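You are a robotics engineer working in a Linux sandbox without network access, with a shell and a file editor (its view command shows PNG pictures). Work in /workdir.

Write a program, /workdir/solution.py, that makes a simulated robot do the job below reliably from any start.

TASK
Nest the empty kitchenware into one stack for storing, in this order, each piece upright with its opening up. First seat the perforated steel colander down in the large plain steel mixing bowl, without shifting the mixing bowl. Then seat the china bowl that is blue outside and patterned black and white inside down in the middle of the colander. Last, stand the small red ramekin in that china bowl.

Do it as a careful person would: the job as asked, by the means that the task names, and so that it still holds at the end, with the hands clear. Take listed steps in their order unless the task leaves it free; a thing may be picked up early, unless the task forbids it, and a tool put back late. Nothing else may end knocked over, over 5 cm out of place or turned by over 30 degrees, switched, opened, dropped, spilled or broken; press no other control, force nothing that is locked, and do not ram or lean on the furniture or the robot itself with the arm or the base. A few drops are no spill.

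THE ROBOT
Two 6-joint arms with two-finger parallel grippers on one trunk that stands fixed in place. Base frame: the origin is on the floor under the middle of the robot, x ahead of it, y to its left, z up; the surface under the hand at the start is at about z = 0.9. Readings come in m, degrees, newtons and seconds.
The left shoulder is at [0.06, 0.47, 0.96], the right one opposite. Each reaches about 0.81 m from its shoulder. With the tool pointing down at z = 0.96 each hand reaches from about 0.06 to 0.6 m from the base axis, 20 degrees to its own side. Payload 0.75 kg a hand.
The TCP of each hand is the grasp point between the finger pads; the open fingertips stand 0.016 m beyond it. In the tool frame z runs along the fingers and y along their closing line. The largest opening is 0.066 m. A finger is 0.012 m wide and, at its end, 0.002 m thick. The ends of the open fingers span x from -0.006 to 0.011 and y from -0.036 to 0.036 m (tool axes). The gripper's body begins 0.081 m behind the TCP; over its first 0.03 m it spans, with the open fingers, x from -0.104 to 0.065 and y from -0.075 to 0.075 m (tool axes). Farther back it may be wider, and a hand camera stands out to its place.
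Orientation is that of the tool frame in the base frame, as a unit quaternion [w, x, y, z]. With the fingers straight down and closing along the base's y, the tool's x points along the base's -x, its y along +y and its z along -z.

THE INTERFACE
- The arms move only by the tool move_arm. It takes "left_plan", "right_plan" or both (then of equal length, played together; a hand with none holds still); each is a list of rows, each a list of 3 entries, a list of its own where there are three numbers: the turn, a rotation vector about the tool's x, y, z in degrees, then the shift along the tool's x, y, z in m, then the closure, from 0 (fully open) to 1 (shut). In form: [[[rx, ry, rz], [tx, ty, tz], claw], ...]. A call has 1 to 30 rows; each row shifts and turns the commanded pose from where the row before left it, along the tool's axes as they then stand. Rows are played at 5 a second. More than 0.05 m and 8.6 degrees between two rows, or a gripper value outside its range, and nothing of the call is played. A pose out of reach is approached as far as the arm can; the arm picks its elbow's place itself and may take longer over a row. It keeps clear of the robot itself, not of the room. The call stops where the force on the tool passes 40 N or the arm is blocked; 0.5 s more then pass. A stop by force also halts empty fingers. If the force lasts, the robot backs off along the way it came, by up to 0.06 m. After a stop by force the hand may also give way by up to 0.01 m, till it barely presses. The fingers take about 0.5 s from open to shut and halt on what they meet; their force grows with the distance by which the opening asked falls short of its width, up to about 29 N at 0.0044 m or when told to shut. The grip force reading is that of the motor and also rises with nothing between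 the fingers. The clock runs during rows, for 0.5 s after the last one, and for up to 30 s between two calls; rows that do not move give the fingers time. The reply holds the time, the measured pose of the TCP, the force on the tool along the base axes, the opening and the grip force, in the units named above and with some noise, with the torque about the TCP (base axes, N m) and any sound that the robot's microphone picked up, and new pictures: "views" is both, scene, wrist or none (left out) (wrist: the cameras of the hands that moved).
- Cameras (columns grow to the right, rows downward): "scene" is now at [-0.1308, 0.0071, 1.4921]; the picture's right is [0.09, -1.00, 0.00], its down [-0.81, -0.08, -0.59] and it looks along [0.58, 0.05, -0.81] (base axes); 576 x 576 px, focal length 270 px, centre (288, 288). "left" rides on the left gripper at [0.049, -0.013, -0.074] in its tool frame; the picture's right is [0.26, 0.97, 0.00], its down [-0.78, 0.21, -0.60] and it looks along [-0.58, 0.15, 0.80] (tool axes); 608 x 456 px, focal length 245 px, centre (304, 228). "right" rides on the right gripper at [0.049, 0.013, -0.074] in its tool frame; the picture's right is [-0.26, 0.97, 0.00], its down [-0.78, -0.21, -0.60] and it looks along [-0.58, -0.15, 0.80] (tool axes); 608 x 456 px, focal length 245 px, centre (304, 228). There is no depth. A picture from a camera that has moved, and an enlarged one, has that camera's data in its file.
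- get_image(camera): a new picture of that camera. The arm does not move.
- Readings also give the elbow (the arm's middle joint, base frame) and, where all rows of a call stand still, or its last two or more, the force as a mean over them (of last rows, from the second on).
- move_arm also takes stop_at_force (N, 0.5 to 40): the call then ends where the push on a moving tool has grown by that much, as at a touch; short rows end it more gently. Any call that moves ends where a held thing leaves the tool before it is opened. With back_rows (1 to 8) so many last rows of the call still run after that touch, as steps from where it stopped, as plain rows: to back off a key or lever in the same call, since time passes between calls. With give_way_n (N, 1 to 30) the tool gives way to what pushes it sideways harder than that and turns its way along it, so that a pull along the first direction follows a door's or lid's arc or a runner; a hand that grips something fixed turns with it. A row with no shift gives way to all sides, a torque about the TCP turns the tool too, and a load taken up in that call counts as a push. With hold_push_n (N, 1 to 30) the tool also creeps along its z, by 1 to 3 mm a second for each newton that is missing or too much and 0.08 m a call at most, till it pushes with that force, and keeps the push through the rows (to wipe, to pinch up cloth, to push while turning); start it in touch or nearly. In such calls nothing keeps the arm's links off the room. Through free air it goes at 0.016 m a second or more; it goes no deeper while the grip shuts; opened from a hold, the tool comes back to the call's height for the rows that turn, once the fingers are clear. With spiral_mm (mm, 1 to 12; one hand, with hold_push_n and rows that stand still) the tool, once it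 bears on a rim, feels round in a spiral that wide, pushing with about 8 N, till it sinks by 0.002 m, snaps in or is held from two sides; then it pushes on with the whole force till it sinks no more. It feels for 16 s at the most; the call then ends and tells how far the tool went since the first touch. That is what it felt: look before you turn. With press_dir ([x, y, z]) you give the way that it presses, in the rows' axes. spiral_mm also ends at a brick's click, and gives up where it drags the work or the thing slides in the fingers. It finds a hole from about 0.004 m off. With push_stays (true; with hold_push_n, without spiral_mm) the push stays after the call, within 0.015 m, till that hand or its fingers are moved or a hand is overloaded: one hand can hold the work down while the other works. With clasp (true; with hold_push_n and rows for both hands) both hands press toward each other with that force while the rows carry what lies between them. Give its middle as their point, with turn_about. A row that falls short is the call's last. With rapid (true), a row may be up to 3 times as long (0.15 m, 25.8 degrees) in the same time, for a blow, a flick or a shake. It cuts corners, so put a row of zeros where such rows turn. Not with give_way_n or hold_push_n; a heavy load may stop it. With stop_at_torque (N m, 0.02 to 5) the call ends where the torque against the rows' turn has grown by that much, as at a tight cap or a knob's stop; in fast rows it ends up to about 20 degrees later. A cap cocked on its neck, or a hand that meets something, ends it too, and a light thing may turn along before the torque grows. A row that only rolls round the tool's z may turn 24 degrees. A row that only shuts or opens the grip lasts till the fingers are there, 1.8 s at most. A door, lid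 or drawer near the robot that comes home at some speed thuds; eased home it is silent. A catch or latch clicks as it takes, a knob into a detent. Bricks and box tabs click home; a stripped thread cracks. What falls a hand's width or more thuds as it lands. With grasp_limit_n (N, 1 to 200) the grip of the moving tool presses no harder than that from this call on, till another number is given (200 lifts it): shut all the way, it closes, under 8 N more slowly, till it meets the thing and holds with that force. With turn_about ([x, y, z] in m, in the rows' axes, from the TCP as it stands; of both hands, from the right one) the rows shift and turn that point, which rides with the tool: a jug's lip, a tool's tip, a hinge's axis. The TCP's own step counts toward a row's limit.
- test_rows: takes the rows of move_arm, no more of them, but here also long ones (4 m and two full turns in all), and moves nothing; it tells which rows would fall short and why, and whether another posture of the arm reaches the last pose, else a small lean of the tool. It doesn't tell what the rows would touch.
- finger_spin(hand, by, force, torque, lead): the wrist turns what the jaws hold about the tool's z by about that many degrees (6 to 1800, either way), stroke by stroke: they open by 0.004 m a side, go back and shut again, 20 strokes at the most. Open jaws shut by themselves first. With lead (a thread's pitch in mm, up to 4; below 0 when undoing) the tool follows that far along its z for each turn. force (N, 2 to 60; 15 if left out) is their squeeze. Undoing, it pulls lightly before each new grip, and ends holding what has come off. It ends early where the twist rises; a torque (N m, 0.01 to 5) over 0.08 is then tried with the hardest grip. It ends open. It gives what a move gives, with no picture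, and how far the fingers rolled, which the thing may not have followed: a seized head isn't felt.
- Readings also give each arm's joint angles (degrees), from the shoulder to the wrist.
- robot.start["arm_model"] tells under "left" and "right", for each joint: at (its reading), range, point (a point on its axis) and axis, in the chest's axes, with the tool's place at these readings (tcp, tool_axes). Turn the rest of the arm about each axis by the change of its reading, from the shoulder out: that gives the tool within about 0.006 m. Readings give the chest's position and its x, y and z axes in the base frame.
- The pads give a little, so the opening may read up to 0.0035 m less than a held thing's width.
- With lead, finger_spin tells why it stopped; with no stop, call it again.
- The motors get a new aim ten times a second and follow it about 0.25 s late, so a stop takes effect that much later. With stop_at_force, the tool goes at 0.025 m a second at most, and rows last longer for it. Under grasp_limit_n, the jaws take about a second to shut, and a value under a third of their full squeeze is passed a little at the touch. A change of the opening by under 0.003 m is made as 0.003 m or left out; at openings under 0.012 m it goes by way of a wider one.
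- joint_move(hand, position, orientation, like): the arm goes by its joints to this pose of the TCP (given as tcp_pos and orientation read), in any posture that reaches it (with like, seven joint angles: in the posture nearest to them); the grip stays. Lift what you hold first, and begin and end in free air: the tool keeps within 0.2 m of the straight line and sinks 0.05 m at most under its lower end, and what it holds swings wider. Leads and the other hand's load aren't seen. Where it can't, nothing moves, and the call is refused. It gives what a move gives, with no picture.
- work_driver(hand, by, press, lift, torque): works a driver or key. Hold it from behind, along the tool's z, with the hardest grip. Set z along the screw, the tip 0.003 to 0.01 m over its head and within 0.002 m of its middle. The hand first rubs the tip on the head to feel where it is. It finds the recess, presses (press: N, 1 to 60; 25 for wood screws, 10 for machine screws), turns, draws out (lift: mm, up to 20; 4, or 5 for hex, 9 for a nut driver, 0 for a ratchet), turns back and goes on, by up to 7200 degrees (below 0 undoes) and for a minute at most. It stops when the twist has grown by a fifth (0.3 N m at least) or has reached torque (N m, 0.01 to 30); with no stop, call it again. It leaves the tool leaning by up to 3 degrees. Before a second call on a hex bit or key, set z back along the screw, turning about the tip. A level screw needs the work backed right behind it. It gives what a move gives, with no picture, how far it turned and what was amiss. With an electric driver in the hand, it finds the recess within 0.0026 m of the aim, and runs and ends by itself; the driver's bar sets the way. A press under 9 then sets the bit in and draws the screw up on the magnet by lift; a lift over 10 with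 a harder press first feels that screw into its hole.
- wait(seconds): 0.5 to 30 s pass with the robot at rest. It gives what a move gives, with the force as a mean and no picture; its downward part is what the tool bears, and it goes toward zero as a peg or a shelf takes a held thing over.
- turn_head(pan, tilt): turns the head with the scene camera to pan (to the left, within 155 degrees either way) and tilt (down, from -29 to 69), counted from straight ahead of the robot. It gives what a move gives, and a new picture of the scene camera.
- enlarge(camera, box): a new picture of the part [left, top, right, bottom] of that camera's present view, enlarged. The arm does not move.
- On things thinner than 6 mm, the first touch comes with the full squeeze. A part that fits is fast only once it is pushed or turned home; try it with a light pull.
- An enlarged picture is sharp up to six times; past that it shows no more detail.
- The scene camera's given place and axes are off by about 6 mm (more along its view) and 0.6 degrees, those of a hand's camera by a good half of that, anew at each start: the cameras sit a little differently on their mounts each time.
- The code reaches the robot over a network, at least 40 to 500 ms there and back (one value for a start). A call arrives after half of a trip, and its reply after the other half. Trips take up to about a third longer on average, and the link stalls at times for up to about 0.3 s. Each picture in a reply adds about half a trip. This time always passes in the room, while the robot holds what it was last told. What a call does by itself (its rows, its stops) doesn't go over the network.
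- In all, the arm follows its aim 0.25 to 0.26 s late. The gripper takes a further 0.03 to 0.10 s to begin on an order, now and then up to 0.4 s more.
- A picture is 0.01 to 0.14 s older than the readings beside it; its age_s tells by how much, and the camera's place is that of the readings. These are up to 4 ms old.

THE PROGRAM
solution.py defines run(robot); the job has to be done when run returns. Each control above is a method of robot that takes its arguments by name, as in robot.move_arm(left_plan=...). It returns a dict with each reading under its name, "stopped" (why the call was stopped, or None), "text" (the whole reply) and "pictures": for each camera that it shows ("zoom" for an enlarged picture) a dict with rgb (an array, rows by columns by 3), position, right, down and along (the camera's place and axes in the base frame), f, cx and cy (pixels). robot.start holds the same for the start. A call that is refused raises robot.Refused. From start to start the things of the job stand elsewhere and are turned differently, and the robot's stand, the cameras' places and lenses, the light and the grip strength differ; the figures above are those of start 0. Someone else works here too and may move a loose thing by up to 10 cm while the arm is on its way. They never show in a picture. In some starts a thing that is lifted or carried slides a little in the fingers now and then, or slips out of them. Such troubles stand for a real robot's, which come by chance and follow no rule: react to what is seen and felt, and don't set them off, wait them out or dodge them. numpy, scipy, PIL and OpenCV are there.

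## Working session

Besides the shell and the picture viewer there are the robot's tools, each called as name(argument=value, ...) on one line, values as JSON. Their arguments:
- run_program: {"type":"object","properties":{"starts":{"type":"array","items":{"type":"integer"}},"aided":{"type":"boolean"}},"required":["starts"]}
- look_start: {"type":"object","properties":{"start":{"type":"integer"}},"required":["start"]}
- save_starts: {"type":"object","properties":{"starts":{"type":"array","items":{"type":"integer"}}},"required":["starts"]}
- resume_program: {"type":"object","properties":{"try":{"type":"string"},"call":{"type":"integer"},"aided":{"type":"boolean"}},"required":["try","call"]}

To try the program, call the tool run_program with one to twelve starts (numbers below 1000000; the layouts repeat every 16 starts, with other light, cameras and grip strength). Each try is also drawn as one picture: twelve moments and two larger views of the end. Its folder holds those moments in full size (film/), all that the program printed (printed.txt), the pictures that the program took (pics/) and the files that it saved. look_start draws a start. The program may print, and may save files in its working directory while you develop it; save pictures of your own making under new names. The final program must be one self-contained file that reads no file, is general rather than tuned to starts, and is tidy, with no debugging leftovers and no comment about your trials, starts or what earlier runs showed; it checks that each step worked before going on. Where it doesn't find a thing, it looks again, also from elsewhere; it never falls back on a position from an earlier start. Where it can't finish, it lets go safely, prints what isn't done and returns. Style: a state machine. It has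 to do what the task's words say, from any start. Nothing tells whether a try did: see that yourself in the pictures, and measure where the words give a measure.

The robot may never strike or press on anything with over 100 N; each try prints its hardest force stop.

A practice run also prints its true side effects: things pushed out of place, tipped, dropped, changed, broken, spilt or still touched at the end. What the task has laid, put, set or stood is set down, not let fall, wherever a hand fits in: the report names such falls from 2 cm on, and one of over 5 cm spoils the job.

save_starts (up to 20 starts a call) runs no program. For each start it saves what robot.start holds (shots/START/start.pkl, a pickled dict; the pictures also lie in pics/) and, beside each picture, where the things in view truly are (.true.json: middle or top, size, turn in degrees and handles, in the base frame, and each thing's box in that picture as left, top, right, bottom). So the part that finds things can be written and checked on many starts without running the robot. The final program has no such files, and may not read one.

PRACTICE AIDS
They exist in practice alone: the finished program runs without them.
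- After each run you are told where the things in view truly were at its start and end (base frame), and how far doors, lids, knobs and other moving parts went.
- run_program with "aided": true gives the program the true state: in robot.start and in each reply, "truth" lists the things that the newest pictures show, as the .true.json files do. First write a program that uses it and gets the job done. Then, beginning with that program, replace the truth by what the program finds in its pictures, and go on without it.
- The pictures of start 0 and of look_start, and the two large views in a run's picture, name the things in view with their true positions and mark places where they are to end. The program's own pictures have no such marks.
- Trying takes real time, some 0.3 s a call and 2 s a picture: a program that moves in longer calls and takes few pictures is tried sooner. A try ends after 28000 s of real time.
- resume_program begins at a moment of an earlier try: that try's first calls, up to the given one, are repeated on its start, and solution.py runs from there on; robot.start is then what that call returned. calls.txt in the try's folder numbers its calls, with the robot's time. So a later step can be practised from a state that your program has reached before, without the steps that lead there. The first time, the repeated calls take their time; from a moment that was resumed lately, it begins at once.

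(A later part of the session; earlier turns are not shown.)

```bash
cd /workdir && sed -n 900,1320p solution.py
```

```text
class Job:
    """The state machine. Each state is a method that returns the next state; a Setback leads to recover."""

    def __init__(self, robot):
        self.robot = robot
        self.arms = [Arm(robot, hand) for hand in ('left', 'right')]
        self.head = Head(robot, 'scene', self.arms)
        self.hand_cameras = {arm: HandCamera(robot, arm.hand, self.arms) for arm in self.arms}
        self.stack = []             # what is nested so far, from the mixing bowl up
        self.witnesses = []         # the cameras that are lined up on the stack
        self.setbacks = 0
        self.ware = MIXING_BOWL     # the piece whose turn it is
        self.rim = None             # where it was found
        self.arm = None             # the arm that moves it
        self.pinch = None           # the plan for taking it
        self.way_up = []            # the tool's poses from where it took the piece to the height of the carry
        self.way_over = []          # and from there to the stack and down into it
        self.grip = None            # the tool's true pose in the piece's rim frame
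        self.read_grip = None       # the same for the tool's pose as it is read
        self.side = None            # the bearing of the pinch over the stack

    def run(self):
        state = self.survey
        while state and self.setbacks <= MAX_SETBACKS + 3:
            try:
                state = state()
            except (Setback, self.robot.Refused) as problem:
                print(f'{self.ware.name}: {problem}')
                self.setbacks += 1
                state = self.recover
        left = [ware.name for ware in ORDER[max(1, len(self.stack)):]]
        print(f'Not done: nesting the {", the ".join(left)}.' if left else 'All pieces are nested.')

    @property
    def landmark(self):
        """The piece that has the top rim of the stack."""
        return self.stack[:2][-1]

    @property
    def seat(self):
        return seat_in(self.stack[-1], self.ware)

    # ------------------------------------------------------------ looking

    def look_round(self, ware, z, known):
        """Look from the head for an upright piece with its rim at the height z."""
        for pan, tilt in HEAD_POSES:
            self.head.face(pan, tilt)
            sighting = self.head.search(ware, z, known)
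            if sighting:
                return sighting._replace(rim=Rim(self.head.whole.at_height(sighting.rim.centre, z), UP))
        return None

    def scout(self, ware, z, known):
        """Look for it with the hand cameras; a Setback if they don't see it either."""
        for arm in reversed(self.arms):
            camera = self.hand_cameras[arm]
            for x, y in SCOUTED:
                arm.travel([arm.lookout(np.array([x, arm.sign * y, z]))], 0.04)
                camera.look()
                sighting = camera.search(ware, z, known)
                if sighting:
                    break
            arm.park()
            if sighting:
                return sighting._replace(rim=camera.levelled(sighting.rim, z))
        raise Setback(f'the {ware.name} is not to be seen')

    def find(self, ware, z, known=()):
        return self.look_round(ware, z, known) or self.scout(ware, z, known)

    def look_into_stack(self):
        """The present piece, if it lies in the stack already."""
        self.head.face(*HEAD_POSES[0])
        self.witnesses = [self.head]
        return self.sighting_in_stack(self.stack_views(self.seat))

    def sighting_in_stack(self, views):
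        seat = self.seat
        rim = self.fit_in_stack(views, seat, 0.008, 4.0, strict=True)
        if not rim or np.linalg.norm(rim.centre - seat.centre) > 0.06 or rim.centre[2] < seat.centre[2] - 0.015:
            return None
        return Sighting(rim, None) if self.ware.colour else steel_sighting(views[0], self.ware, rim)

    def rim_from_hand(self):
        """The present piece, as the camera of the hand that hovers over it places it."""
        view = self.hand_cameras[self.arm].look()
        rim = fit_rim([view], self.ware, self.rim, 0.014, 3.5, strict=not self.setbacks)
        if not rim or np.linalg.norm(rim.centre - self.rim.centre) > 0.035:
            raise Setback('it is not where it was')
        return rim

    def landmark_from_head(self):
        ware, rim = self.landmark
        self.head.face(*HEAD_POSES[0])
        return fit_rim([self.head.zoom(rim_points(ware, rim), 0.03)], ware, rim, ON_COUNTER, 1.0)

    def shift_stack(self, rim):
        """Take note of where the landmark now is."""
        shift = (rim.centre - self.landmark.rim.centre) * [1, 1, 0]
        self.stack = [Standing(ware, Rim(old.centre + shift, old.axis)) for ware, old in self.stack]

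    def stack_views(self, rim):
        """Close views of the stack and of the present piece about this pose."""
        points = np.concatenate([rim_points(*self.landmark), rim_points(self.ware, rim)])
        return [camera.zoom(points, 0.025) for camera in self.witnesses]

    def fit_in_stack(self, views, guess, shift, tilt, strict=False):
        """The present piece, over or in the stack; searched for more widely if it isn't near the guess."""
        views = [view.into(*self.landmark) for view in views]
        return (fit_rim(views, self.ware, guess, shift, tilt, least=0.15, strict=strict)
                or fit_rim(views, self.ware, guess, 0.025, 14.0, strict=strict))

    def first_sight(self, guess):
        """Views of the held piece over the stack, and its rim; if the cameras disagree, the scene camera's alone."""
        for cameras in (self.witnesses, [self.head]):
            self.witnesses = cameras
            views = self.stack_views(guess)
            rim = self.fit_in_stack(views, guess, 0.014, 3.0)
            if rim and degrees_between(rim.axis, guess.axis) < 18:
                return views, rim
        raise Setback('it does not show over the stack')

    def next_sight(self, guess):
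        """The same on the way down; where the hand hides the piece, the arm's readings must do."""
        views = self.stack_views(guess)
        rim = self.fit_in_stack(views, guess, 0.006, 3.0)
        near = rim and np.linalg.norm(rim.centre - guess.centre) < 0.012 + 0.2 * self.ware.radius
        return views, rim if near else guess

    def fit_landmark(self, views, rim, guess, tilt):
        """The landmark, as it shows past the present piece."""
        views = [view.past(self.ware, rim) for view in views]
        return fit_rim(views, self.landmark.ware, guess, ON_COUNTER, tilt, least=0.15)

    def is_seated(self, rim):
        """Whether the present piece is upright and down in the middle; judged more mildly after several setbacks."""
        tilt, miss = (9, 0.015) if self.setbacks < 3 else (15, 0.025)
        off = foot_of(self.ware, rim) - foot_of(self.ware, self.seat)
        return degrees_between(rim.axis, UP) < tilt and np.linalg.norm(off) < miss

    # ------------------------------------------------------------ holding

    def pinch_pose(self, rim):
        return chained(rim_frame(rim, self.pinch.outward), self.pinch.astride)

    def grip_on(self, rim):
        pose = self.arm.pose
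        return chained(inverse(rim_frame(rim, pose.p - rim.centre)), pose)

    def held_frame(self, grip):
        return chained(self.arm.pose, inverse(grip))

    def check_hold(self):
        if not self.arm.holding:
            raise Setback('it is not in the fingers')
        if self.arm.gap > PRIED_GAP:
            raise Setback('it hangs askew in the fingers')

    def feel(self):
        """Measure with the hand camera how the piece sits in the fingers; it mostly pivots about the pinch."""
        self.check_hold()
        view, frame = self.hand_cameras[self.arm].look(), self.held_frame(self.pinch.grip)
        pivot = frame.p + self.ware.radius * frame.R[:, 0]
        for shift, tilt in ((0.003, 6.0), (0.008, 14.0)):
            rim = fit_rim([view], self.ware, rim_of(frame), shift, tilt, least=0.1, pivot=pivot)
            if rim:
                change = chained(inverse(self.grip), self.grip_on(rim))
                self.grip, self.read_grip = chained(self.grip, change), chained(self.read_grip, change)
                return

    def seating(self, side=None):
        return plan_seating(self.arm, self.ware, self.pinch.body, self.grip, self.read_grip, self.stack, side)

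    def put_back(self):
        """Take the held piece back the way it came, and set it where it was taken."""
        arm, way = self.arm, self.way_up + self.way_over
        reached = way[:1 + np.argmin([np.linalg.norm(pose.p - arm.pose.p) for pose in way])]
        up, over = reached[:len(self.way_up)], reached[len(self.way_up):]
        back = over[::-1] + up[-1:]
        if up[1:] and arm.gap > PRIED_GAP:      # it hangs lower, and has to be rolled onto its foot
            raised = [Pose(pose.p + self.ware.radius * UP, pose.R) for pose in back]
            back = [arm.leant(pose, pose.p) for pose in raised]
            up = rolling_up(arm, self.ware, up[0], self.rim, self.pinch.outward)
        if over:
            arm.travel(back, 0.016)
        if up[1:]:
            arm.travel(up[:0:-1], 0.008)
        with suppress(Setback):
            arm.steer(up[:1], 0.004)

    def let_go(self):
        """Open the fingers a little, draw them off the rim and take the hand away."""
        arm = self.arm
        if arm.opening == 0:
            least = min(arm.gap + 0.005, FULL_GAP)
            if self.ware.release_gap > LOOSE_GAP:
                arm.set_gap(max(LOOSE_GAP, least))
                arm.steer([backed(arm.pose, 0.016)], 0.006)
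            arm.set_gap(max(self.ware.release_gap, least))
        rise = top_of(self.stack) + 0.1 - arm.pose.p[2]
        if rise > 0:
            steps = ((0.014, 0.006, 0), (0.04, 0.006, 0), (0.04, max(0.02, rise - 0.04), EASE))
            poses = []
            for back, up, ease in steps:
                pose = Pose(backed(arm.pose, back).p + up * UP, arm.pose.R)
                poses.append(arm.leant(pose, backed(pose, -TIP).p, ease))
            arm.steer(poses[:2], 0.008)
            arm.travel(poses[2:], 0.02)
        arm.park()

    def park(self):
        for arm in self.arms:
            arm.park()

    # ------------------------------------------------------------ states

    def survey(self):
        """Find the mixing bowl, and level the scene camera on it."""
        self.park()
        z = COUNTER_Z + MIXING_BOWL.height
        guess = self.find(MIXING_BOWL, z).rim
        seen = fit_rim([self.head.zoom(rim_points(MIXING_BOWL, guess), 0.03)], MIXING_BOWL, guess, 0.016, 2.0)
        if not seen:
            raise Setback('it does not show from the head')
        self.stack = [Standing(MIXING_BOWL, self.head.levelled(seen, z))]
        self.head.align(seen, self.landmark.rim)
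        return self.next_piece

    def next_piece(self):
        """Take the hands away and turn to the first piece that is not nested yet."""
        self.park()
        if len(self.stack) == len(ORDER):
            return None
        if self.ware is not ORDER[len(self.stack)]:
            self.ware, self.rim, self.pinch, self.setbacks = ORDER[len(self.stack)], None, None, 0
            for arm in self.arms:
                arm.reserve = RESERVE
        return self.locate

    def locate(self):
        """Find the piece, and choose the hand and the pinch for it."""
        ware = self.ware
        sighting = self.rim and self.look_into_stack()
        self.rim, handles = sighting or self.find(ware, COUNTER_Z + ware.height, self.stack)
        if self.is_seated(self.rim):
            return self.inspect
        if sighting and ware is not COLANDER:
            return self.straighten
        failed = self.pinch if self.setbacks >= 3 else None
        pinches = [plan_pinch(arm, ware, self.rim, handles, self.stack, failed) for arm in self.arms]
        if not any(pinches):
            raise Setback('no hand reaches it')
        self.pinch = min(filter(None, pinches), key=lambda pinch: pinch.cost)
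        self.arm = self.pinch.arm
        return self.sight_stack

    def sight_stack(self):
        """Line up the scene camera and the camera of the free hand on the stack."""
        seen = self.landmark_from_head()
        if not seen:
            print('The stack is not where it was.')
            ware, last = self.landmark
            self.shift_stack(self.find(ware, last.centre[2]).rim)
            seen = self.landmark_from_head()
        if seen:
            self.shift_stack(seen)
        self.witnesses = [self.head]
        ware, rim = self.landmark
        free_arm, = (arm for arm in self.arms if arm is not self.arm)
        free_arm.opening = FULL_GAP
        free_arm.travel([free_arm.lookout(rim.centre)], 0.04)
        camera = self.hand_cameras[free_arm]
        rough = fit_rim([camera.look()], ware, rim, 0.025, 3.0) or rim
        seen = fit_rim([camera.zoom(rim_points(ware, rough), 0.03)], ware, rim, 0.025, 3.0, strict=True, tries=500)
        if seen:
            camera.align(seen, rim)
            self.witnesses.append(camera)
        return self.approach

    def approach(self):
        """Bring the open fingers over the place of the pinch."""
        arm = self.arm
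        hover = backed(self.pinch_pose(self.rim), self.ware.pinch_depth + HOVER)
        above = hover.p + max(0.03, top_of(self.stack) + 0.1 - hover.p[2]) * UP
        arm.opening = self.pinch.gap
        arm.travel([arm.leant(Pose(above, hover.R), above), hover])
        return self.close_in

    def close_in(self):
        """Find the rim with the hand camera and put the fingers astride it."""
        arm = self.arm
        rim = self.rim_from_hand()
        goal = self.pinch_pose(rim)
        arm.steer([backed(goal, self.ware.pinch_depth + 0.015), backed(goal, 0.008)], 0.012)
        arm.steer([goal], 0.006)
        if np.linalg.norm(arm.pose.p - goal.p) > 0.012:
            raise Setback('the fingers did not get round its rim')
        self.grip = self.pinch.grip
        self.read_grip = Pose(self.grip.p + (rim.centre - self.rim.centre) * UP, self.grip.R)
        return self.grasp

    def grasp(self):
        """Shut the fingers on the wall."""
        self.way_up, self.way_over = [self.arm.pose], []
        self.arm.set_gap(0.0)
        self.check_hold()
        return self.lift

    def lift(self):
        """Raise the piece, and check that it is still well in the fingers."""
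        self.way_up += rise_over(self.arm, self.ware, self.read_grip, self.stack)
        self.arm.travel(self.way_up[1:], 0.014)
        self.feel()
        if backed(self.grip, -TIP).p[2] > -0.4 * self.ware.pinch_depth:
            raise Setback('it has slid in the fingers')
        return self.carry

    def carry(self):
        """Bring the piece over the stack."""
        self.side = self.seating().side
        self.way_over = swing_over(self.arm, self.ware, self.read_grip, self.seat.centre, self.side, top_of(self.stack))
        self.arm.travel(self.way_over, 0.022)
        self.feel()
        return self.lower

    def lower(self):
        """Lower the piece in ever shorter steps, measuring it and the stack after each, until it is down."""
        arm, ware = self.arm, self.ware
        error = None                # the tool's true pose, in the frame of the one that is read
        landings = 0
        for _ in range(14):
            self.check_hold()
            self.way_over.append(arm.pose)
            guess = rim_of(self.held_frame(self.read_grip))
            views, rim = self.next_sight(guess) if error else self.first_sight(guess)
            self.read_grip = self.grip_on(rim)
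            error = error or chained(inverse(self.read_grip), self.grip)
            self.grip = chained(self.read_grip, error)
            seen = self.fit_landmark(views, rim, self.landmark.rim, 0.5)
            if not seen and foot_of(ware, rim)[2] > top_of(self.stack) and self.setbacks < 3:
                raise Setback('the stack does not show under it')
            nudged = seen and level_distance(seen.centre, self.landmark.rim.centre) > 0.002
            if nudged:
                self.shift_stack(seen)
            seating = self.seating(self.side)
            height = foot_of(ware, rim)[2] - foot_of(ware, rim_of(seating.frame))[2]
            if arm.pose.p[2] - arm.aim.p[2] > HELD_UP:
                arm.travel([arm.pose], 0.014)
                break
            if height < (0.009 if nudged else TOUCHDOWN) or landings == 4:
                break
            landings += height < 0.011
            left = 0.43 * height if height >= 0.011 else 0.002
            aim = Pose(seating.frame.p + left * UP, seating.frame.R)
            goal = carrying(arm, ware, self.read_grip, aim, min(EASE, left / 4))
            arm.steer([goal], np.clip(height / 8, 0.004, 0.014))
        if height + seating.rise > MOST_DROP:
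            raise Setback('it does not go down into the stack')
        return self.release

    def release(self):
        """Leave the piece in the stack."""
        self.let_go()
        return self.inspect

    def inspect(self):
        """Check that the piece is seated, and see how the stack has settled under it."""
        views = self.stack_views(self.seat)
        sighting = self.sighting_in_stack(views)
        if not sighting:
            raise Setback('it does not show in the stack')
        rim, before = sighting.rim, self.landmark.rim
        under = Rim(np.r_[rim.centre[:2], before.centre[2]], before.axis)
        seen = self.fit_landmark(views, rim, before, 2.0) or self.fit_landmark(views, rim, under, 2.0)
        if seen:
            if level_distance(seen.centre, before.centre) > 0.015:
                print('The mixing bowl has shifted.')
            self.shift_stack(seen)
            if self.landmark.ware is COLANDER:
                self.stack[1] = Standing(COLANDER, seen)
        if not self.is_seated(rim):
            raise Setback('it sits crooked in the stack')
        self.stack.append(Standing(self.ware, rim))
        return self.next_piece

    def straighten(self):
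        """Draw a piece that lies crooked in the stack to the middle, with the fingertips on its floor."""
        ware = self.ware
        arm = self.arm = min(self.arms, key=lambda arm: level_distance(arm.shoulder, self.seat.centre))
        start, end = (foot_of(ware, rim) + ware.floor_at(0) * rim.axis for rim in (self.rim, self.seat))
        for point in (start, end):
            if headroom(placed(arm.pointing(point), hand_points(TIPS_GAP)), self.stack, 0.0) < -PRESS:
                raise Setback('it lies crooked where no hand fits in')
        hover, above = (arm.pointing(np.r_[start[:2], top_of(self.stack) + rise], EASE) for rise in (HOVER, 0.085))
        arm.opening = TIPS_GAP
        arm.travel([above, hover])
        offset = foot_of(ware, self.rim_from_hand()) - foot_of(ware, self.rim)
        start, end = start + offset, end + offset
        arm.steer([arm.pointing(start + rise * UP) for rise in (0.06, 0.015)], 0.012)
        arm.steer([arm.pointing(point - PRESS * UP) for point in (start, end)], 0.003)
        arm.travel([arm.pointing(end + 0.06 * UP), above], 0.012)
        arm.park()
        return self.inspect

    def recover(self):
        """Empty the hand and take it away; then begin anew with the piece, or give up."""
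        if self.arm:
            if self.arm.holding:
                self.put_back()
            self.let_go()
        if self.setbacks > MAX_SETBACKS:
            self.park()
            return None
        return self.next_piece if self.stack else self.survey


def run(robot):
    Job(robot).run()
```

```bash
cd /workdir && ls runs | tail -30 && ls runs/028_start9 runs/028_start9/pics runs/028_start9/film && cat runs/028_start9/calls.txt | cut -c1-200 && cat runs/028_start9/printed.txt | cut -c1-250 | tail -50; cat dev/exp_replay.py; cat dev/mk.sh; cat dev/dev_tail.py
```

```text
026_start2
026_start3
026_start4
026_start5
026_start6
026_start7
027_start1012
027_start1013
027_start1014
027_start1015
027_start1016
027_start1017
027_start1018
027_start1019
027_start1020
027_start1021
027_start1022
027_start1023
028_start0
028_start1
028_start10
028_start14
028_start2
028_start3
028_start4
028_start5
028_start6
028_start7
028_start8
028_start9
runs/028_start9:
calls.txt
dev.txt
film
film.png
log.pkl
pics
printed.txt
solution.py

runs/028_start9/film:
00_0s.png
01_8s.png
02_20s.png
03_36s.png
04_43s.png
05_50s.png
06_59s.png
07_72s.png
08_78s.png
09_92s.png
10_97s.png
11_111s.png

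runs/028_start9/pics:
000_left.json
000_left.png
000_right.json
000_right.png
000_scene.json
000_scene.png
001_scene.json
001_scene.png
002_zoom.json
002_zoom.png
003_zoom.json
003_zoom.png
004_scene.json
004_scene.png
005_zoom.json
005_zoom.png
006_zoom.json
006_zoom.png
007_scene.json
007_scene.png
008_zoom.json
008_zoom.png
010_right.json
010_right.png
011_zoom.json
011_zoom.png
014_left.json
014_left.png
020_left.json
020_left.png
025_scene.json
025_scene.png
033_scene.json
033_scene.png
034_zoom.json
034_zoom.png
035_scene.json
035_scene.png
036_zoom.json
036_zoom.png
037_scene.json
037_scene.png
038_zoom.json
038_zoom.png
039_scene.json
039_scene.png
040_zoom.json
040_zoom.png
041_scene.json
041_scene.png
042_zoom.json
042_zoom.png
044_right.json
044_right.png
045_zoom.json
045_zoom.png
048_left.json
048_left.png
054_scene.json
054_scene.png
055_zoom.json
055_zoom.png
056_scene.json
056_scene.png
057_zoom.json
057_zoom.png
058_zoom.json
058_zoom.png
059_zoom.json
059_zoom.png
060_scene.json
060_scene.png
061_zoom.json
061_zoom.png
062_zoom.json
062_zoom.png
063_scene.json
063_scene.png
064_zoom.json
064_zoom.png
066_right.json
066_right.png
067_zoom.json
067_zoom.png
069_zoom.json
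069_zoom.png
071_right.json
071_right.png
072_zoom.json
072_zoom.png
073_zoom.json
073_zoom.png
076_scene.json
076_scene.png
077_zoom.json
077_zoom.png
078_scene.json
078_scene.png
079_zoom.json
079_zoom.png
080_zoom.json
080_zoom.png
081_scene.json
081_scene.png
082_zoom.json
082_zoom.png
083_zoom.json
083_zoom.png
084_scene.json
084_scene.png
085_zoom.json
085_zoom.png
087_right.json
087_right.png
088_zoom.json
088_zoom.png
091_right.json
091_right.png
092_zoom.json
092_zoom.png
093_zoom.json
093_zoom.png
1 1.1 s turn_head
2 2.1 s enlarge
3 2.5 s enlarge
4 3.8 s turn_head
5 4.7 s enlarge
6 5.0 s enlarge
7 7.6 s turn_head
8 7.8 s enlarge
9 10.9 s move_arm
10 11.0 s get_image
11 11.3 s enlarge
12 14.3 s move_arm
13 14.4 s get_image
14 17.1 s move_arm
15 18.5 s move_arm
16 20.3 s move_arm
17 23.9 s move_arm
18 24.0 s get_image
19 26.2 s move_arm
20 29.1 s move_arm
21 30.7 s move_arm
22 30.8 s get_image
23 32.7 s move_arm
24 34.4 s move_arm
25 36.4 s move_arm
26 39.2 s move_arm
27 42.2 s move_arm
28 43.3 s turn_head
29 43.5 s enlarge
30 44.9 s turn_head
31 45.8 s enlarge
32 48.3 s turn_head
33 48.5 s enlarge
34 49.8 s turn_head
35 50.7 s enlarge
36 52.1 s turn_head
37 52.2 s enlarge
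38 55.5 s move_arm
39 55.6 s get_image
40 55.9 s enlarge
41 59.4 s move_arm
42 59.5 s get_image
43 61.9 s move_arm
44 63.3 s move_arm
45 65.8 s move_arm
46 68.8 s move_arm
47 69.9 s turn_head
48 70.1 s enlarge
49 71.5 s turn_head
50 72.4 s enlarge
51 72.8 s enlarge
52 73.1 s enlarge
53 74.7 s turn_head
54 75.6 s enlarge
55 76.0 s enlarge
56 77.9 s turn_head
57 79.3 s enlarge
58 81.6 s move_arm
59 81.7 s get_image
60 82.9 s enlarge
61 83.3 s enlarge
62 85.8 s move_arm
63 85.9 s get_image
64 86.7 s enlarge
65 87.0 s enlarge
66 90.1 s move_arm
67 92.4 s turn_head
68 92.6 s enlarge
69 93.9 s turn_head
70 94.8 s enlarge
71 95.2 s enlarge
72 96.8 s turn_head
73 97.7 s enlarge
74 98.0 s enlarge
75 100.0 s turn_head
76 100.9 s enlarge
77 103.1 s move_arm
78 103.2 s get_image
79 104.2 s enlarge
80 106.8 s move_arm
81 107.0 s get_image
82 107.8 s enlarge
83 108.1 s enlarge
84 111.2 s move_arm
LOST carry 0.4 tcp [ 346.  110. 1174.] ('mix', [0.396, 0.05, 0.983], 47) ('col', [0.404, 0.131, 1.004], 10)
colander: lost on purpose
The stack is not where it was.
colander: it is not where it was
colander: no hand reaches it
colander: no hand reaches it
Not done: nesting the colander, the china bowl, the ramekin.


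# ---- replay the logged replies up to call _N of the try _TRY, then go on with the robot
import glob as _glob
from PIL import Image as _Image
class _Replay:
    def __init__(s, robot):
        s._r = robot; s.Refused = robot.Refused; s.k = 0
        d = '/workdir/runs/' + _TRY
        s.log = _pk.load(open(d + '/log.pkl', 'rb'))['log']
        s.files = sorted(f for f in _glob.glob(d + '/pics/*.png') if '/000_' not in f)
        s.start = dict(s.log[0], pictures={})
    def __getattr__(s, name):
        def f(**kw):
            s.k += 1
            if s.k > _N: return getattr(s._r, name)(**kw)
            d = dict(s.log[s.k]); assert d['call'] == name, (s.k, name, d['call'])
            d['pictures'] = {c: dict(p, rgb=np.asarray(_Image.open(s.files.pop(0)).convert('RGB'))) for c, p in d['cams'].items()}
            return d
        return f
_run0 = run
def run(robot):
    _run0(_Replay(robot))
#!/bin/sh
cd /workdir/dev
cat p1_base.py p2_vision.py p3_arm.py p4_plan.py p5_job.py > core.py
if [ "$1" = final ]; then cp core.py ../solution.py; else cat core.py dev_tail.py > ../solution.py; fi
python3 -m py_compile ../solution.py


# ======== development wrapper (not part of the final program) ========
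import pickle as _pk, time as _time, traceback as _tb, sys as _sys
np.set_printoptions(precision=1, suppress=True, linewidth=200)
_NAMES = {'mixing bowl': 'steel mixing bowl', 'colander': 'colander', 'china bowl': 'serving bowl', 'ramekin': 'ramekin'}
_S = dict(truth={}, log=[], fits=[], clock=0, n=0, job=None, pic=None, score=0, mix=None)

_START0 = {'arm_model': {'left': {'at': [-0.12, -19.28, 0.0, 90.73, 0.08, 108.84, -0.17], 'range': [[-175.0, 175.0], [-104.0, 70.0], [0.0, 0.0], [2.0, 178.0], [-175.0, 175.0], [-105.0, 126.0], [-175.0, 175.0]], 'point': [[0.06, 0.47, -0.048], [0.06, 0.47, 0.0], [0.06, 0.47, 0.0], [0.0172, 0.4699, 0.3028], [0.2068, 0.4703, 0.3664], [0.3016, 0.4705, 0.3982], [0.3011, 0.4704, 0.2935]], 'axis': [[0.0, 0.0, -1.0], [-0.0021, 1.0, 0.0], [0.0, 0.0, 0.0], [-0.0021, 1.0, 0.0], [-0.9481, -0.002, -0.318], [-0.0017, 1.0, -0.0013], [0.0052, 0.0013, 1.0]], 'slides': [False, False, False, False, False, False, False], 'tcp': [0.3006, 0.4703, 0.1985], 'tool_axes': [[-1.0, 0.0005, 0.0044], [0.0005, 1.0, -0.0013], [-0.0044, -0.0013, -1.0]]}, 'right': {'at': [0.03, -19.27, 0.0, 90.76, -0.12, 108.89, 0.08], 'range': [[-175.0, 175.0], [-104.0, 70.0], [0.0, 0.0], [2.0, 178.0], [-175.0, 175.0], [-105.0, 126.0], [-175.0, 175.0]], 'point': [[0.06, -0.47, -0.0481], [0.06, -0.47, 0.0], [0.06, -0.47, 0.0], [0.0172, -0.47, 0.3028], [0.2069, -0.4699, 0.3663], [0.3017, -0.4699, 0.3981], [0.301, -0.4701, 0.2933]], 'axis': [[0.0, 0.0, 1.0], [-0.0006, 1.0, 0.0], [0.0, 0.0, 0.0], [-0.0006, 1.0, 0.0], [0.9483, 0.0006, 0.3174], [0.0001, 1.0, -0.002], [-0.0066, -0.002, -1.0]], 'slides': [False, False, False, False, False, False, False], 'tcp': [0.3004, -0.4702, 0.1983], 'tool_axes': [[-1.0, 0.0022, 0.0058], [0.0022, 1.0, -0.002], [-0.0058, -0.002, -1.0]]}}}

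class _Spy:
    def __init__(s, robot):
        s._r = robot; s.start = robot.start; s.Refused = robot.Refused
        s._note('start', {}, robot.start)
    def _note(s, name, kw, r):
        if r.get('pictures'):
            _S['pic'] = _S['n']
            _S['truth'].update({t['name']: dict(t, n=_S['n']) for t in r.get('truth') or []})
        _S['clock'] = r.get('clock', _S['clock'])
        d = {k: v for k, v in r.items() if k != 'pictures'}
        d.update(call=name, kw=kw, n=_S['n'], cams={c: {k: v for k, v in p.items() if k != 'rgb'} for c, p in (r.get('pictures') or {}).items()})
        _S['log'].append(d)
    def __getattr__(s, name):
        def f(**kw):
            r = getattr(s._r, name)(**kw)
            _S['n'] += 1
            s._note(name, kw, r)
            if name == 'move_arm':
                h = 'left' if 'left_plan' in kw else 'right'
                arm = [a for a in _S['job'].arms if a.hand == h][0]
                snd = [l for l in r['text'].split('\n') if 'sound' in l.lower() or 'thud' in l.lower()]
                print(f"   #{_S['n']} {h[0]} t={r['clock']} p={np.array(r[h+'_tcp_pos'])*1000} lag={(np.array(r[h+'_tcp_pos'])-arm.aim.p)*1000} F={np.linalg.norm(r[h+'_force']):.0f} gap={r[h+'_finger_gap']*1000:.1f} over={arm.overreach(arm.aim)*1000:.0f}", r['stopped'] or '', *snd)
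            return r
        return f

def _true(ware):
    return _S['truth'].get(_NAMES[ware.name])

_view = Camera.view
def _v(self, picture):
    v = _view(self, picture); v.n = _S['pic']; v.cam = self.name
    return v
Camera.view = _v
_judged = judged
def judged(ware, rim, score, strict):
    _S['score'] = score; _S['rim'] = rim
    return _judged(ware, rim, score, strict)
_fit_rim = fit_rim
def fit_rim(views, ware, guess, shift, tilt, **kw):
    f = _fit_rim(views, ware, guess, shift, tilt, **kw)
    t = _true(ware); rim = _S['rim']
    mid = rim.centre - ware.height / 2 * rim.axis
    err = f"err={(mid - t['centre']) * 1000} true={np.array(t['centre'])*1000} tilt {t['tilt']}{'' if t['n'] >= views[0].n else ' OLD'}" if t else f'at {mid*1000}'
    print(f"   #{views[0].n} fit {ware.name[:3]} {''.join(v.cam[0] for v in views)} s={_S['score']:.2f}{'' if f else ' FAIL'} move={(rim.centre - guess.centre) * 1000} axis={np.degrees(rim.axis[:2])} {err}")
    _S['fits'].append(dict(n=views[0].n, ware=ware.name, guess=tuple(guess), shift=shift, tilt=tilt, kw=kw, rim=tuple(rim), ok=bool(f), support=_S['score'], truth=t, state=_S.get('state'),
        views=[dict(n=v.n, cam=v.cam, eye=v.eye, axes=v.axes, free=np.packbits(v.free > .5)) for v in views]))
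    return f

def _wrap(name, fmt):
    g = globals()[name]
    def w(*a, **k):
        r = g(*a, **k)
        s = fmt(r, *a)
        if s: print('     ', name, s)
        return r
    globals()[name] = w
def _g(g): return f"[r {g.p[0]*1000:.0f} d {-(g.p+TIP*g.R[:,2])[2]*1000:.0f} {np.degrees(np.arcsin(-g.R[:2,2])).round()}]"
_wrap('find_handles', lambda r, *a: f'{np.degrees(r[0]):.0f} {r[1]:.2f}')
_wrap('looks_like_steel', lambda r, *a: '' if r else 'NO')
_wrap('colour_match', lambda r, *a: f'{r[0]:.2f}' if len(r) == 1 else '')
_wrap('plan_pinch', lambda r, *a: f'{r.arm.hand} {np.degrees(bearing(r.outward)):.0f} {_g(r.astride)} gap {r.gap} cost {r.cost*1000:.1f}' if r else '')
def _seat(r, arm, ware, body, grip, rg, stack, side=None):
    if grip is rg: return
    seat = foot_of(ware, seat_in(stack[-1], ware)); goal = foot_of(ware, rim_of(r.frame))
    now = foot_of(ware, rim_of(chained(arm.pose, inverse(rg))))
    return f'side {np.degrees(wrapped(r.side - bearing(arm.shoulder - seat))):.0f} tip {np.degrees(np.arcsin(r.frame.R[2,0])):.0f} foot {(goal - seat)*1000} now {(now - goal)*1000} grip {_g(grip)} read {_g(rg)}'
_wrap('plan_seating', _seat)

def _state(name):
    g = getattr(Job, name)
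    def w(self, *a, **k):
        print(f'== {name} {self.ware.name} t={_S["clock"]}'); _S['state'] = name
        return g(self, *a, **k)
    setattr(Job, name, w)
for _n in 'survey locate sight_stack approach close_in grasp lift carry lower straighten release inspect give_up recover put_back finish'.split():
    if hasattr(Job, _n): _state(_n)

def _preset(job, spy):
    job.head.face(*HEAD_POSES[0])
    def tr(w): return Rim(np.array(_true(w)['centre']) + w.height / 2 * UP, UP)
    seen = fit_rim([job.head.zoom(rim_points(COLANDER, tr(COLANDER)), 0.03)], COLANDER, tr(COLANDER), 0.01, 2.0)
    job.stack = [Standing(MIXING_BOWL, Rim(np.r_[seen.centre[:2], 1.025], UP)), Standing(COLANDER, seen)]
    job.ware, job.rim, job.setbacks = CHINA_BOWL, tr(CHINA_BOWL), 1
    job.survey = job.next_piece

def run(robot):
    spy = _Spy(robot)
    out = _sys.stdout
    with open('dev.txt', 'w') as fh:
        _sys.stdout = fh
        try:
            if 'arm_model' not in spy.start:
                print('RESUME', list(spy.start))
                spy.start = dict(_START0, **spy.start)
            _S['job'] = Job(spy)
            if spy.start['clock'] > 1: _preset(_S['job'], spy)
            _S['job'].run()
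            for w in ORDER:
                t = _true(w)
                if t: print(' END', w.name, t['centre'], 'tilt', t['tilt'], t['foot_top_z'])
        except Exception:
            print(_tb.format_exc()); print(_tb.format_exc()[-600:], file=out)
        finally:
            _sys.stdout = out
            _pk.dump(dict(log=_S['log'], fits=_S['fits']), open('log.pkl', 'wb'))
    print(''.join(l for l in open('dev.txt') if l[0] not in ' =')[-900:])
```

```bash
cd /workdir && ls runs/027_start1013 runs/027_start1013/pics && cat runs/027_start1013/calls.txt | cut -c1-160 | head -60 && cat runs/027_start1013/printed.txt | cut -c1-250 | tail -30; cat dev/exp_slip.py
```

```text
runs/027_start1013:
calls.txt
film
film.png
pics
printed.txt
solution.py

runs/027_start1013/pics:
000_left.json
000_left.png
000_right.json
000_right.png
000_scene.json
000_scene.png
002_scene.json
002_scene.png
003_zoom.json
003_zoom.png
004_zoom.json
004_zoom.png
005_scene.json
005_scene.png
006_zoom.json
006_zoom.png
007_scene.json
007_scene.png
008_zoom.json
008_zoom.png
010_right.json
010_right.png
011_zoom.json
011_zoom.png
014_left.json
014_left.png
020_left.json
020_left.png
030_scene.json
030_scene.png
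031_zoom.json
031_zoom.png
032_scene.json
032_scene.png
033_zoom.json
033_zoom.png
034_scene.json
034_scene.png
035_zoom.json
035_zoom.png
036_scene.json
036_scene.png
037_zoom.json
037_zoom.png
038_zoom.json
038_zoom.png
039_scene.json
039_scene.png
040_zoom.json
040_zoom.png
042_right.json
042_right.png
043_zoom.json
043_zoom.png
046_left.json
046_left.png
052_scene.json
052_scene.png
053_zoom.json
053_zoom.png
054_scene.json
054_scene.png
055_zoom.json
055_zoom.png
056_zoom.json
056_zoom.png
057_zoom.json
057_zoom.png
058_scene.json
058_scene.png
059_zoom.json
059_zoom.png
060_scene.json
060_scene.png
061_zoom.json
061_zoom.png
062_zoom.json
062_zoom.png
064_right.json
064_right.png
065_zoom.json
065_zoom.png
067_zoom.json
067_zoom.png
069_right.json
069_right.png
070_zoom.json
070_zoom.png
071_zoom.json
071_zoom.png
074_scene.json
074_scene.png
075_zoom.json
075_zoom.png
076_scene.json
076_scene.png
077_zoom.json
077_zoom.png
078_zoom.json
078_zoom.png
079_zoom.json
079_zoom.png
080_scene.json
080_scene.png
081_zoom.json
081_zoom.png
082_zoom.json
082_zoom.png
083_scene.json
083_scene.png
084_zoom.json
084_zoom.png
085_zoom.json
085_zoom.png
087_right.json
087_right.png
088_zoom.json
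088_zoom.png
089_zoom.json
089_zoom.png
092_right.json
092_right.png
093_zoom.json
093_zoom.png
095_scene.json
095_scene.png
096_zoom.json
096_zoom.png
097_scene.json
097_scene.png
098_zoom.json
098_zoom.png
099_zoom.json
099_zoom.png
100_zoom.json
100_zoom.png
101_scene.json
101_scene.png
102_zoom.json
102_zoom.png
103_zoom.json
103_zoom.png
104_scene.json
104_scene.png
105_zoom.json
105_zoom.png
107_right.json
107_right.png
108_zoom.json
108_zoom.png
109_zoom.json
109_zoom.png
112_right.json
112_right.png
113_zoom.json
113_zoom.png
114_zoom.json
114_zoom.png
116_scene.json
116_scene.png
117_zoom.json
117_zoom.png
118_scene.json
118_scene.png
119_zoom.json
119_zoom.png
120_zoom.json
120_zoom.png
121_zoom.json
121_zoom.png
122_scene.json
122_scene.png
123_zoom.json
123_zoom.png
124_zoom.json
124_zoom.png
125_scene.json
125_scene.png
126_zoom.json
126_zoom.png
127_zoom.json
127_zoom.png
129_right.json
129_right.png
130_zoom.json
130_zoom.png
131_zoom.json
131_zoom.png
133_right.json
133_right.png
135_zoom.json
135_zoom.png
136_zoom.json
136_zoom.png
138_scene.json
138_scene.png
139_zoom.json
139_zoom.png
140_scene.json
140_scene.png
141_zoom.json
141_zoom.png
142_zoom.json
142_zoom.png
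143_zoom.json
143_zoom.png
144_scene.json
144_scene.png
145_zoom.json
145_zoom.png
146_zoom.json
146_zoom.png
147_scene.json
147_scene.png
148_zoom.json
148_zoom.png
149_zoom.json
149_zoom.png
151_right.json
151_right.png
152_zoom.json
152_zoom.png
153_zoom.json
153_zoom.png
155_right.json
155_right.png
156_zoom.json
156_zoom.png
157_zoom.json
157_zoom.png
160_scene.json
160_scene.png
161_zoom.json
161_zoom.png
162_scene.json
162_scene.png
163_zoom.json
163_zoom.png
164_zoom.json
164_zoom.png
165_zoom.json
165_zoom.png
166_scene.json
166_scene.png
167_zoom.json
167_zoom.png
168_zoom.json
168_zoom.png
169_scene.json
169_scene.png
170_zoom.json
170_zoom.png
171_zoom.json
171_zoom.png
173_right.json
173_right.png
174_zoom.json
174_zoom.png
175_zoom.json
175_zoom.png
177_right.json
177_right.png
178_zoom.json
178_zoom.png
179_zoom.json
179_zoom.png
1 2.6 s move_arm
2 4.0 s turn_head
3 5.1 s enlarge
4 5.6 s enlarge
5 7.1 s turn_head
6 8.2 s enlarge
7 10.9 s turn_head
8 11.3 s enlarge
9 14.7 s move_arm
10 14.9 s get_image
11 15.4 s enlarge
12 18.5 s move_arm
13 18.8 s get_image
14 21.6 s move_arm
15 23.2 s move_arm
16 25.4 s move_arm
17 29.1 s move_arm
18 29.4 s get_image
19 33.6 s move_arm
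20 35.5 s move_arm
21 37.3 s move_arm
22 39.2 s move_arm
23 42.1 s move_arm
24 45.3 s move_arm
25 46.5 s turn_head
26 46.9 s enlarge
27 48.6 s turn_head
28 49.6 s enlarge
29 52.3 s turn_head
30 52.6 s enlarge
31 54.2 s turn_head
32 55.3 s enlarge
33 55.8 s enlarge
34 57.4 s turn_head
35 57.7 s enlarge
36 61.2 s move_arm
37 61.5 s get_image
38 62.0 s enlarge
39 65.6 s move_arm
40 65.9 s get_image
41 68.5 s move_arm
42 69.8 s move_arm
43 72.2 s move_arm
44 75.3 s move_arm
45 76.6 s turn_head
46 77.0 s enlarge
47 78.5 s turn_head
48 79.7 s enlarge
49 80.2 s enlarge
50 80.7 s enlarge
51 82.5 s turn_head
52 83.6 s enlarge
53 85.7 s turn_head
54 86.8 s enlarge
55 87.3 s enlarge
56 89.8 s move_arm
57 90.0 s get_image
58 91.1 s enlarge
59 91.6 s enlarge
60 94.2 s move_arm
colander: a move ended early: stopped in row 13 (left hand): the held thing left the tool; the commanded pose is now the measured one
The stack is not where it was.
colander: it is not where it was
colander: no hand reaches it
colander: no hand reaches it
colander: no hand reaches it
colander: no hand reaches it
colander: no hand reaches it
colander: no hand reaches it
Not done: nesting the colander, the china bowl, the ramekin.

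_rng = np.random.default_rng()
_play = Arm.play
def _p(self, poses):
    job = _S['job']
    if job.ware is _WARE and self is job.arm and _S.get('state') in ('lift', 'carry') and not _S.get('lost'):
        if 'when' not in _S: _S['when'] = ('lift', _rng.uniform(.75, .95)) if _rng.random() < _PLIFT else ('carry', _rng.uniform(.1, .8))
        if _S['when'][0] == _S['state']:
            _S['lost'] = True; k = int(_S['when'][1] * len(poses)); h = self.hand + '_plan'
            _play(self, poses[:k])
            rest = (poses[k:] + poses[-1:] * 8)[:12]
            r = self.robot.move_arm(**{h: [self.row(p) for p in rest]}, grasp_limit_n=1); self.read(r); self.aim = self.pose
            if self.gap > EMPTY_GAP: self.set_gap(0.03); self.set_gap(0.0)
            self.read(self.robot.move_arm(**{h: [self.row(self.aim)] * 5}, grasp_limit_n=200))
            self.robot.get_image(camera='scene')
            print('LOST', _S['when'][0], round(_S['when'][1], 2), 'tcp', (self.pose.p * 1000).round(), *[(w.name[:3], _true(w)['centre'], _true(w)['tilt']) for w in (MIXING_BOWL, _WARE)])
            raise Setback('lost on purpose')
    _play(self, poses)
Arm.play = _p
_np = Job.next_piece
def _n2(self):
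    if len(self.stack) > ORDER.index(_WARE) or self.setbacks > _GIVEUP: return None
    return _np(self)
Job.next_piece = _n2
```

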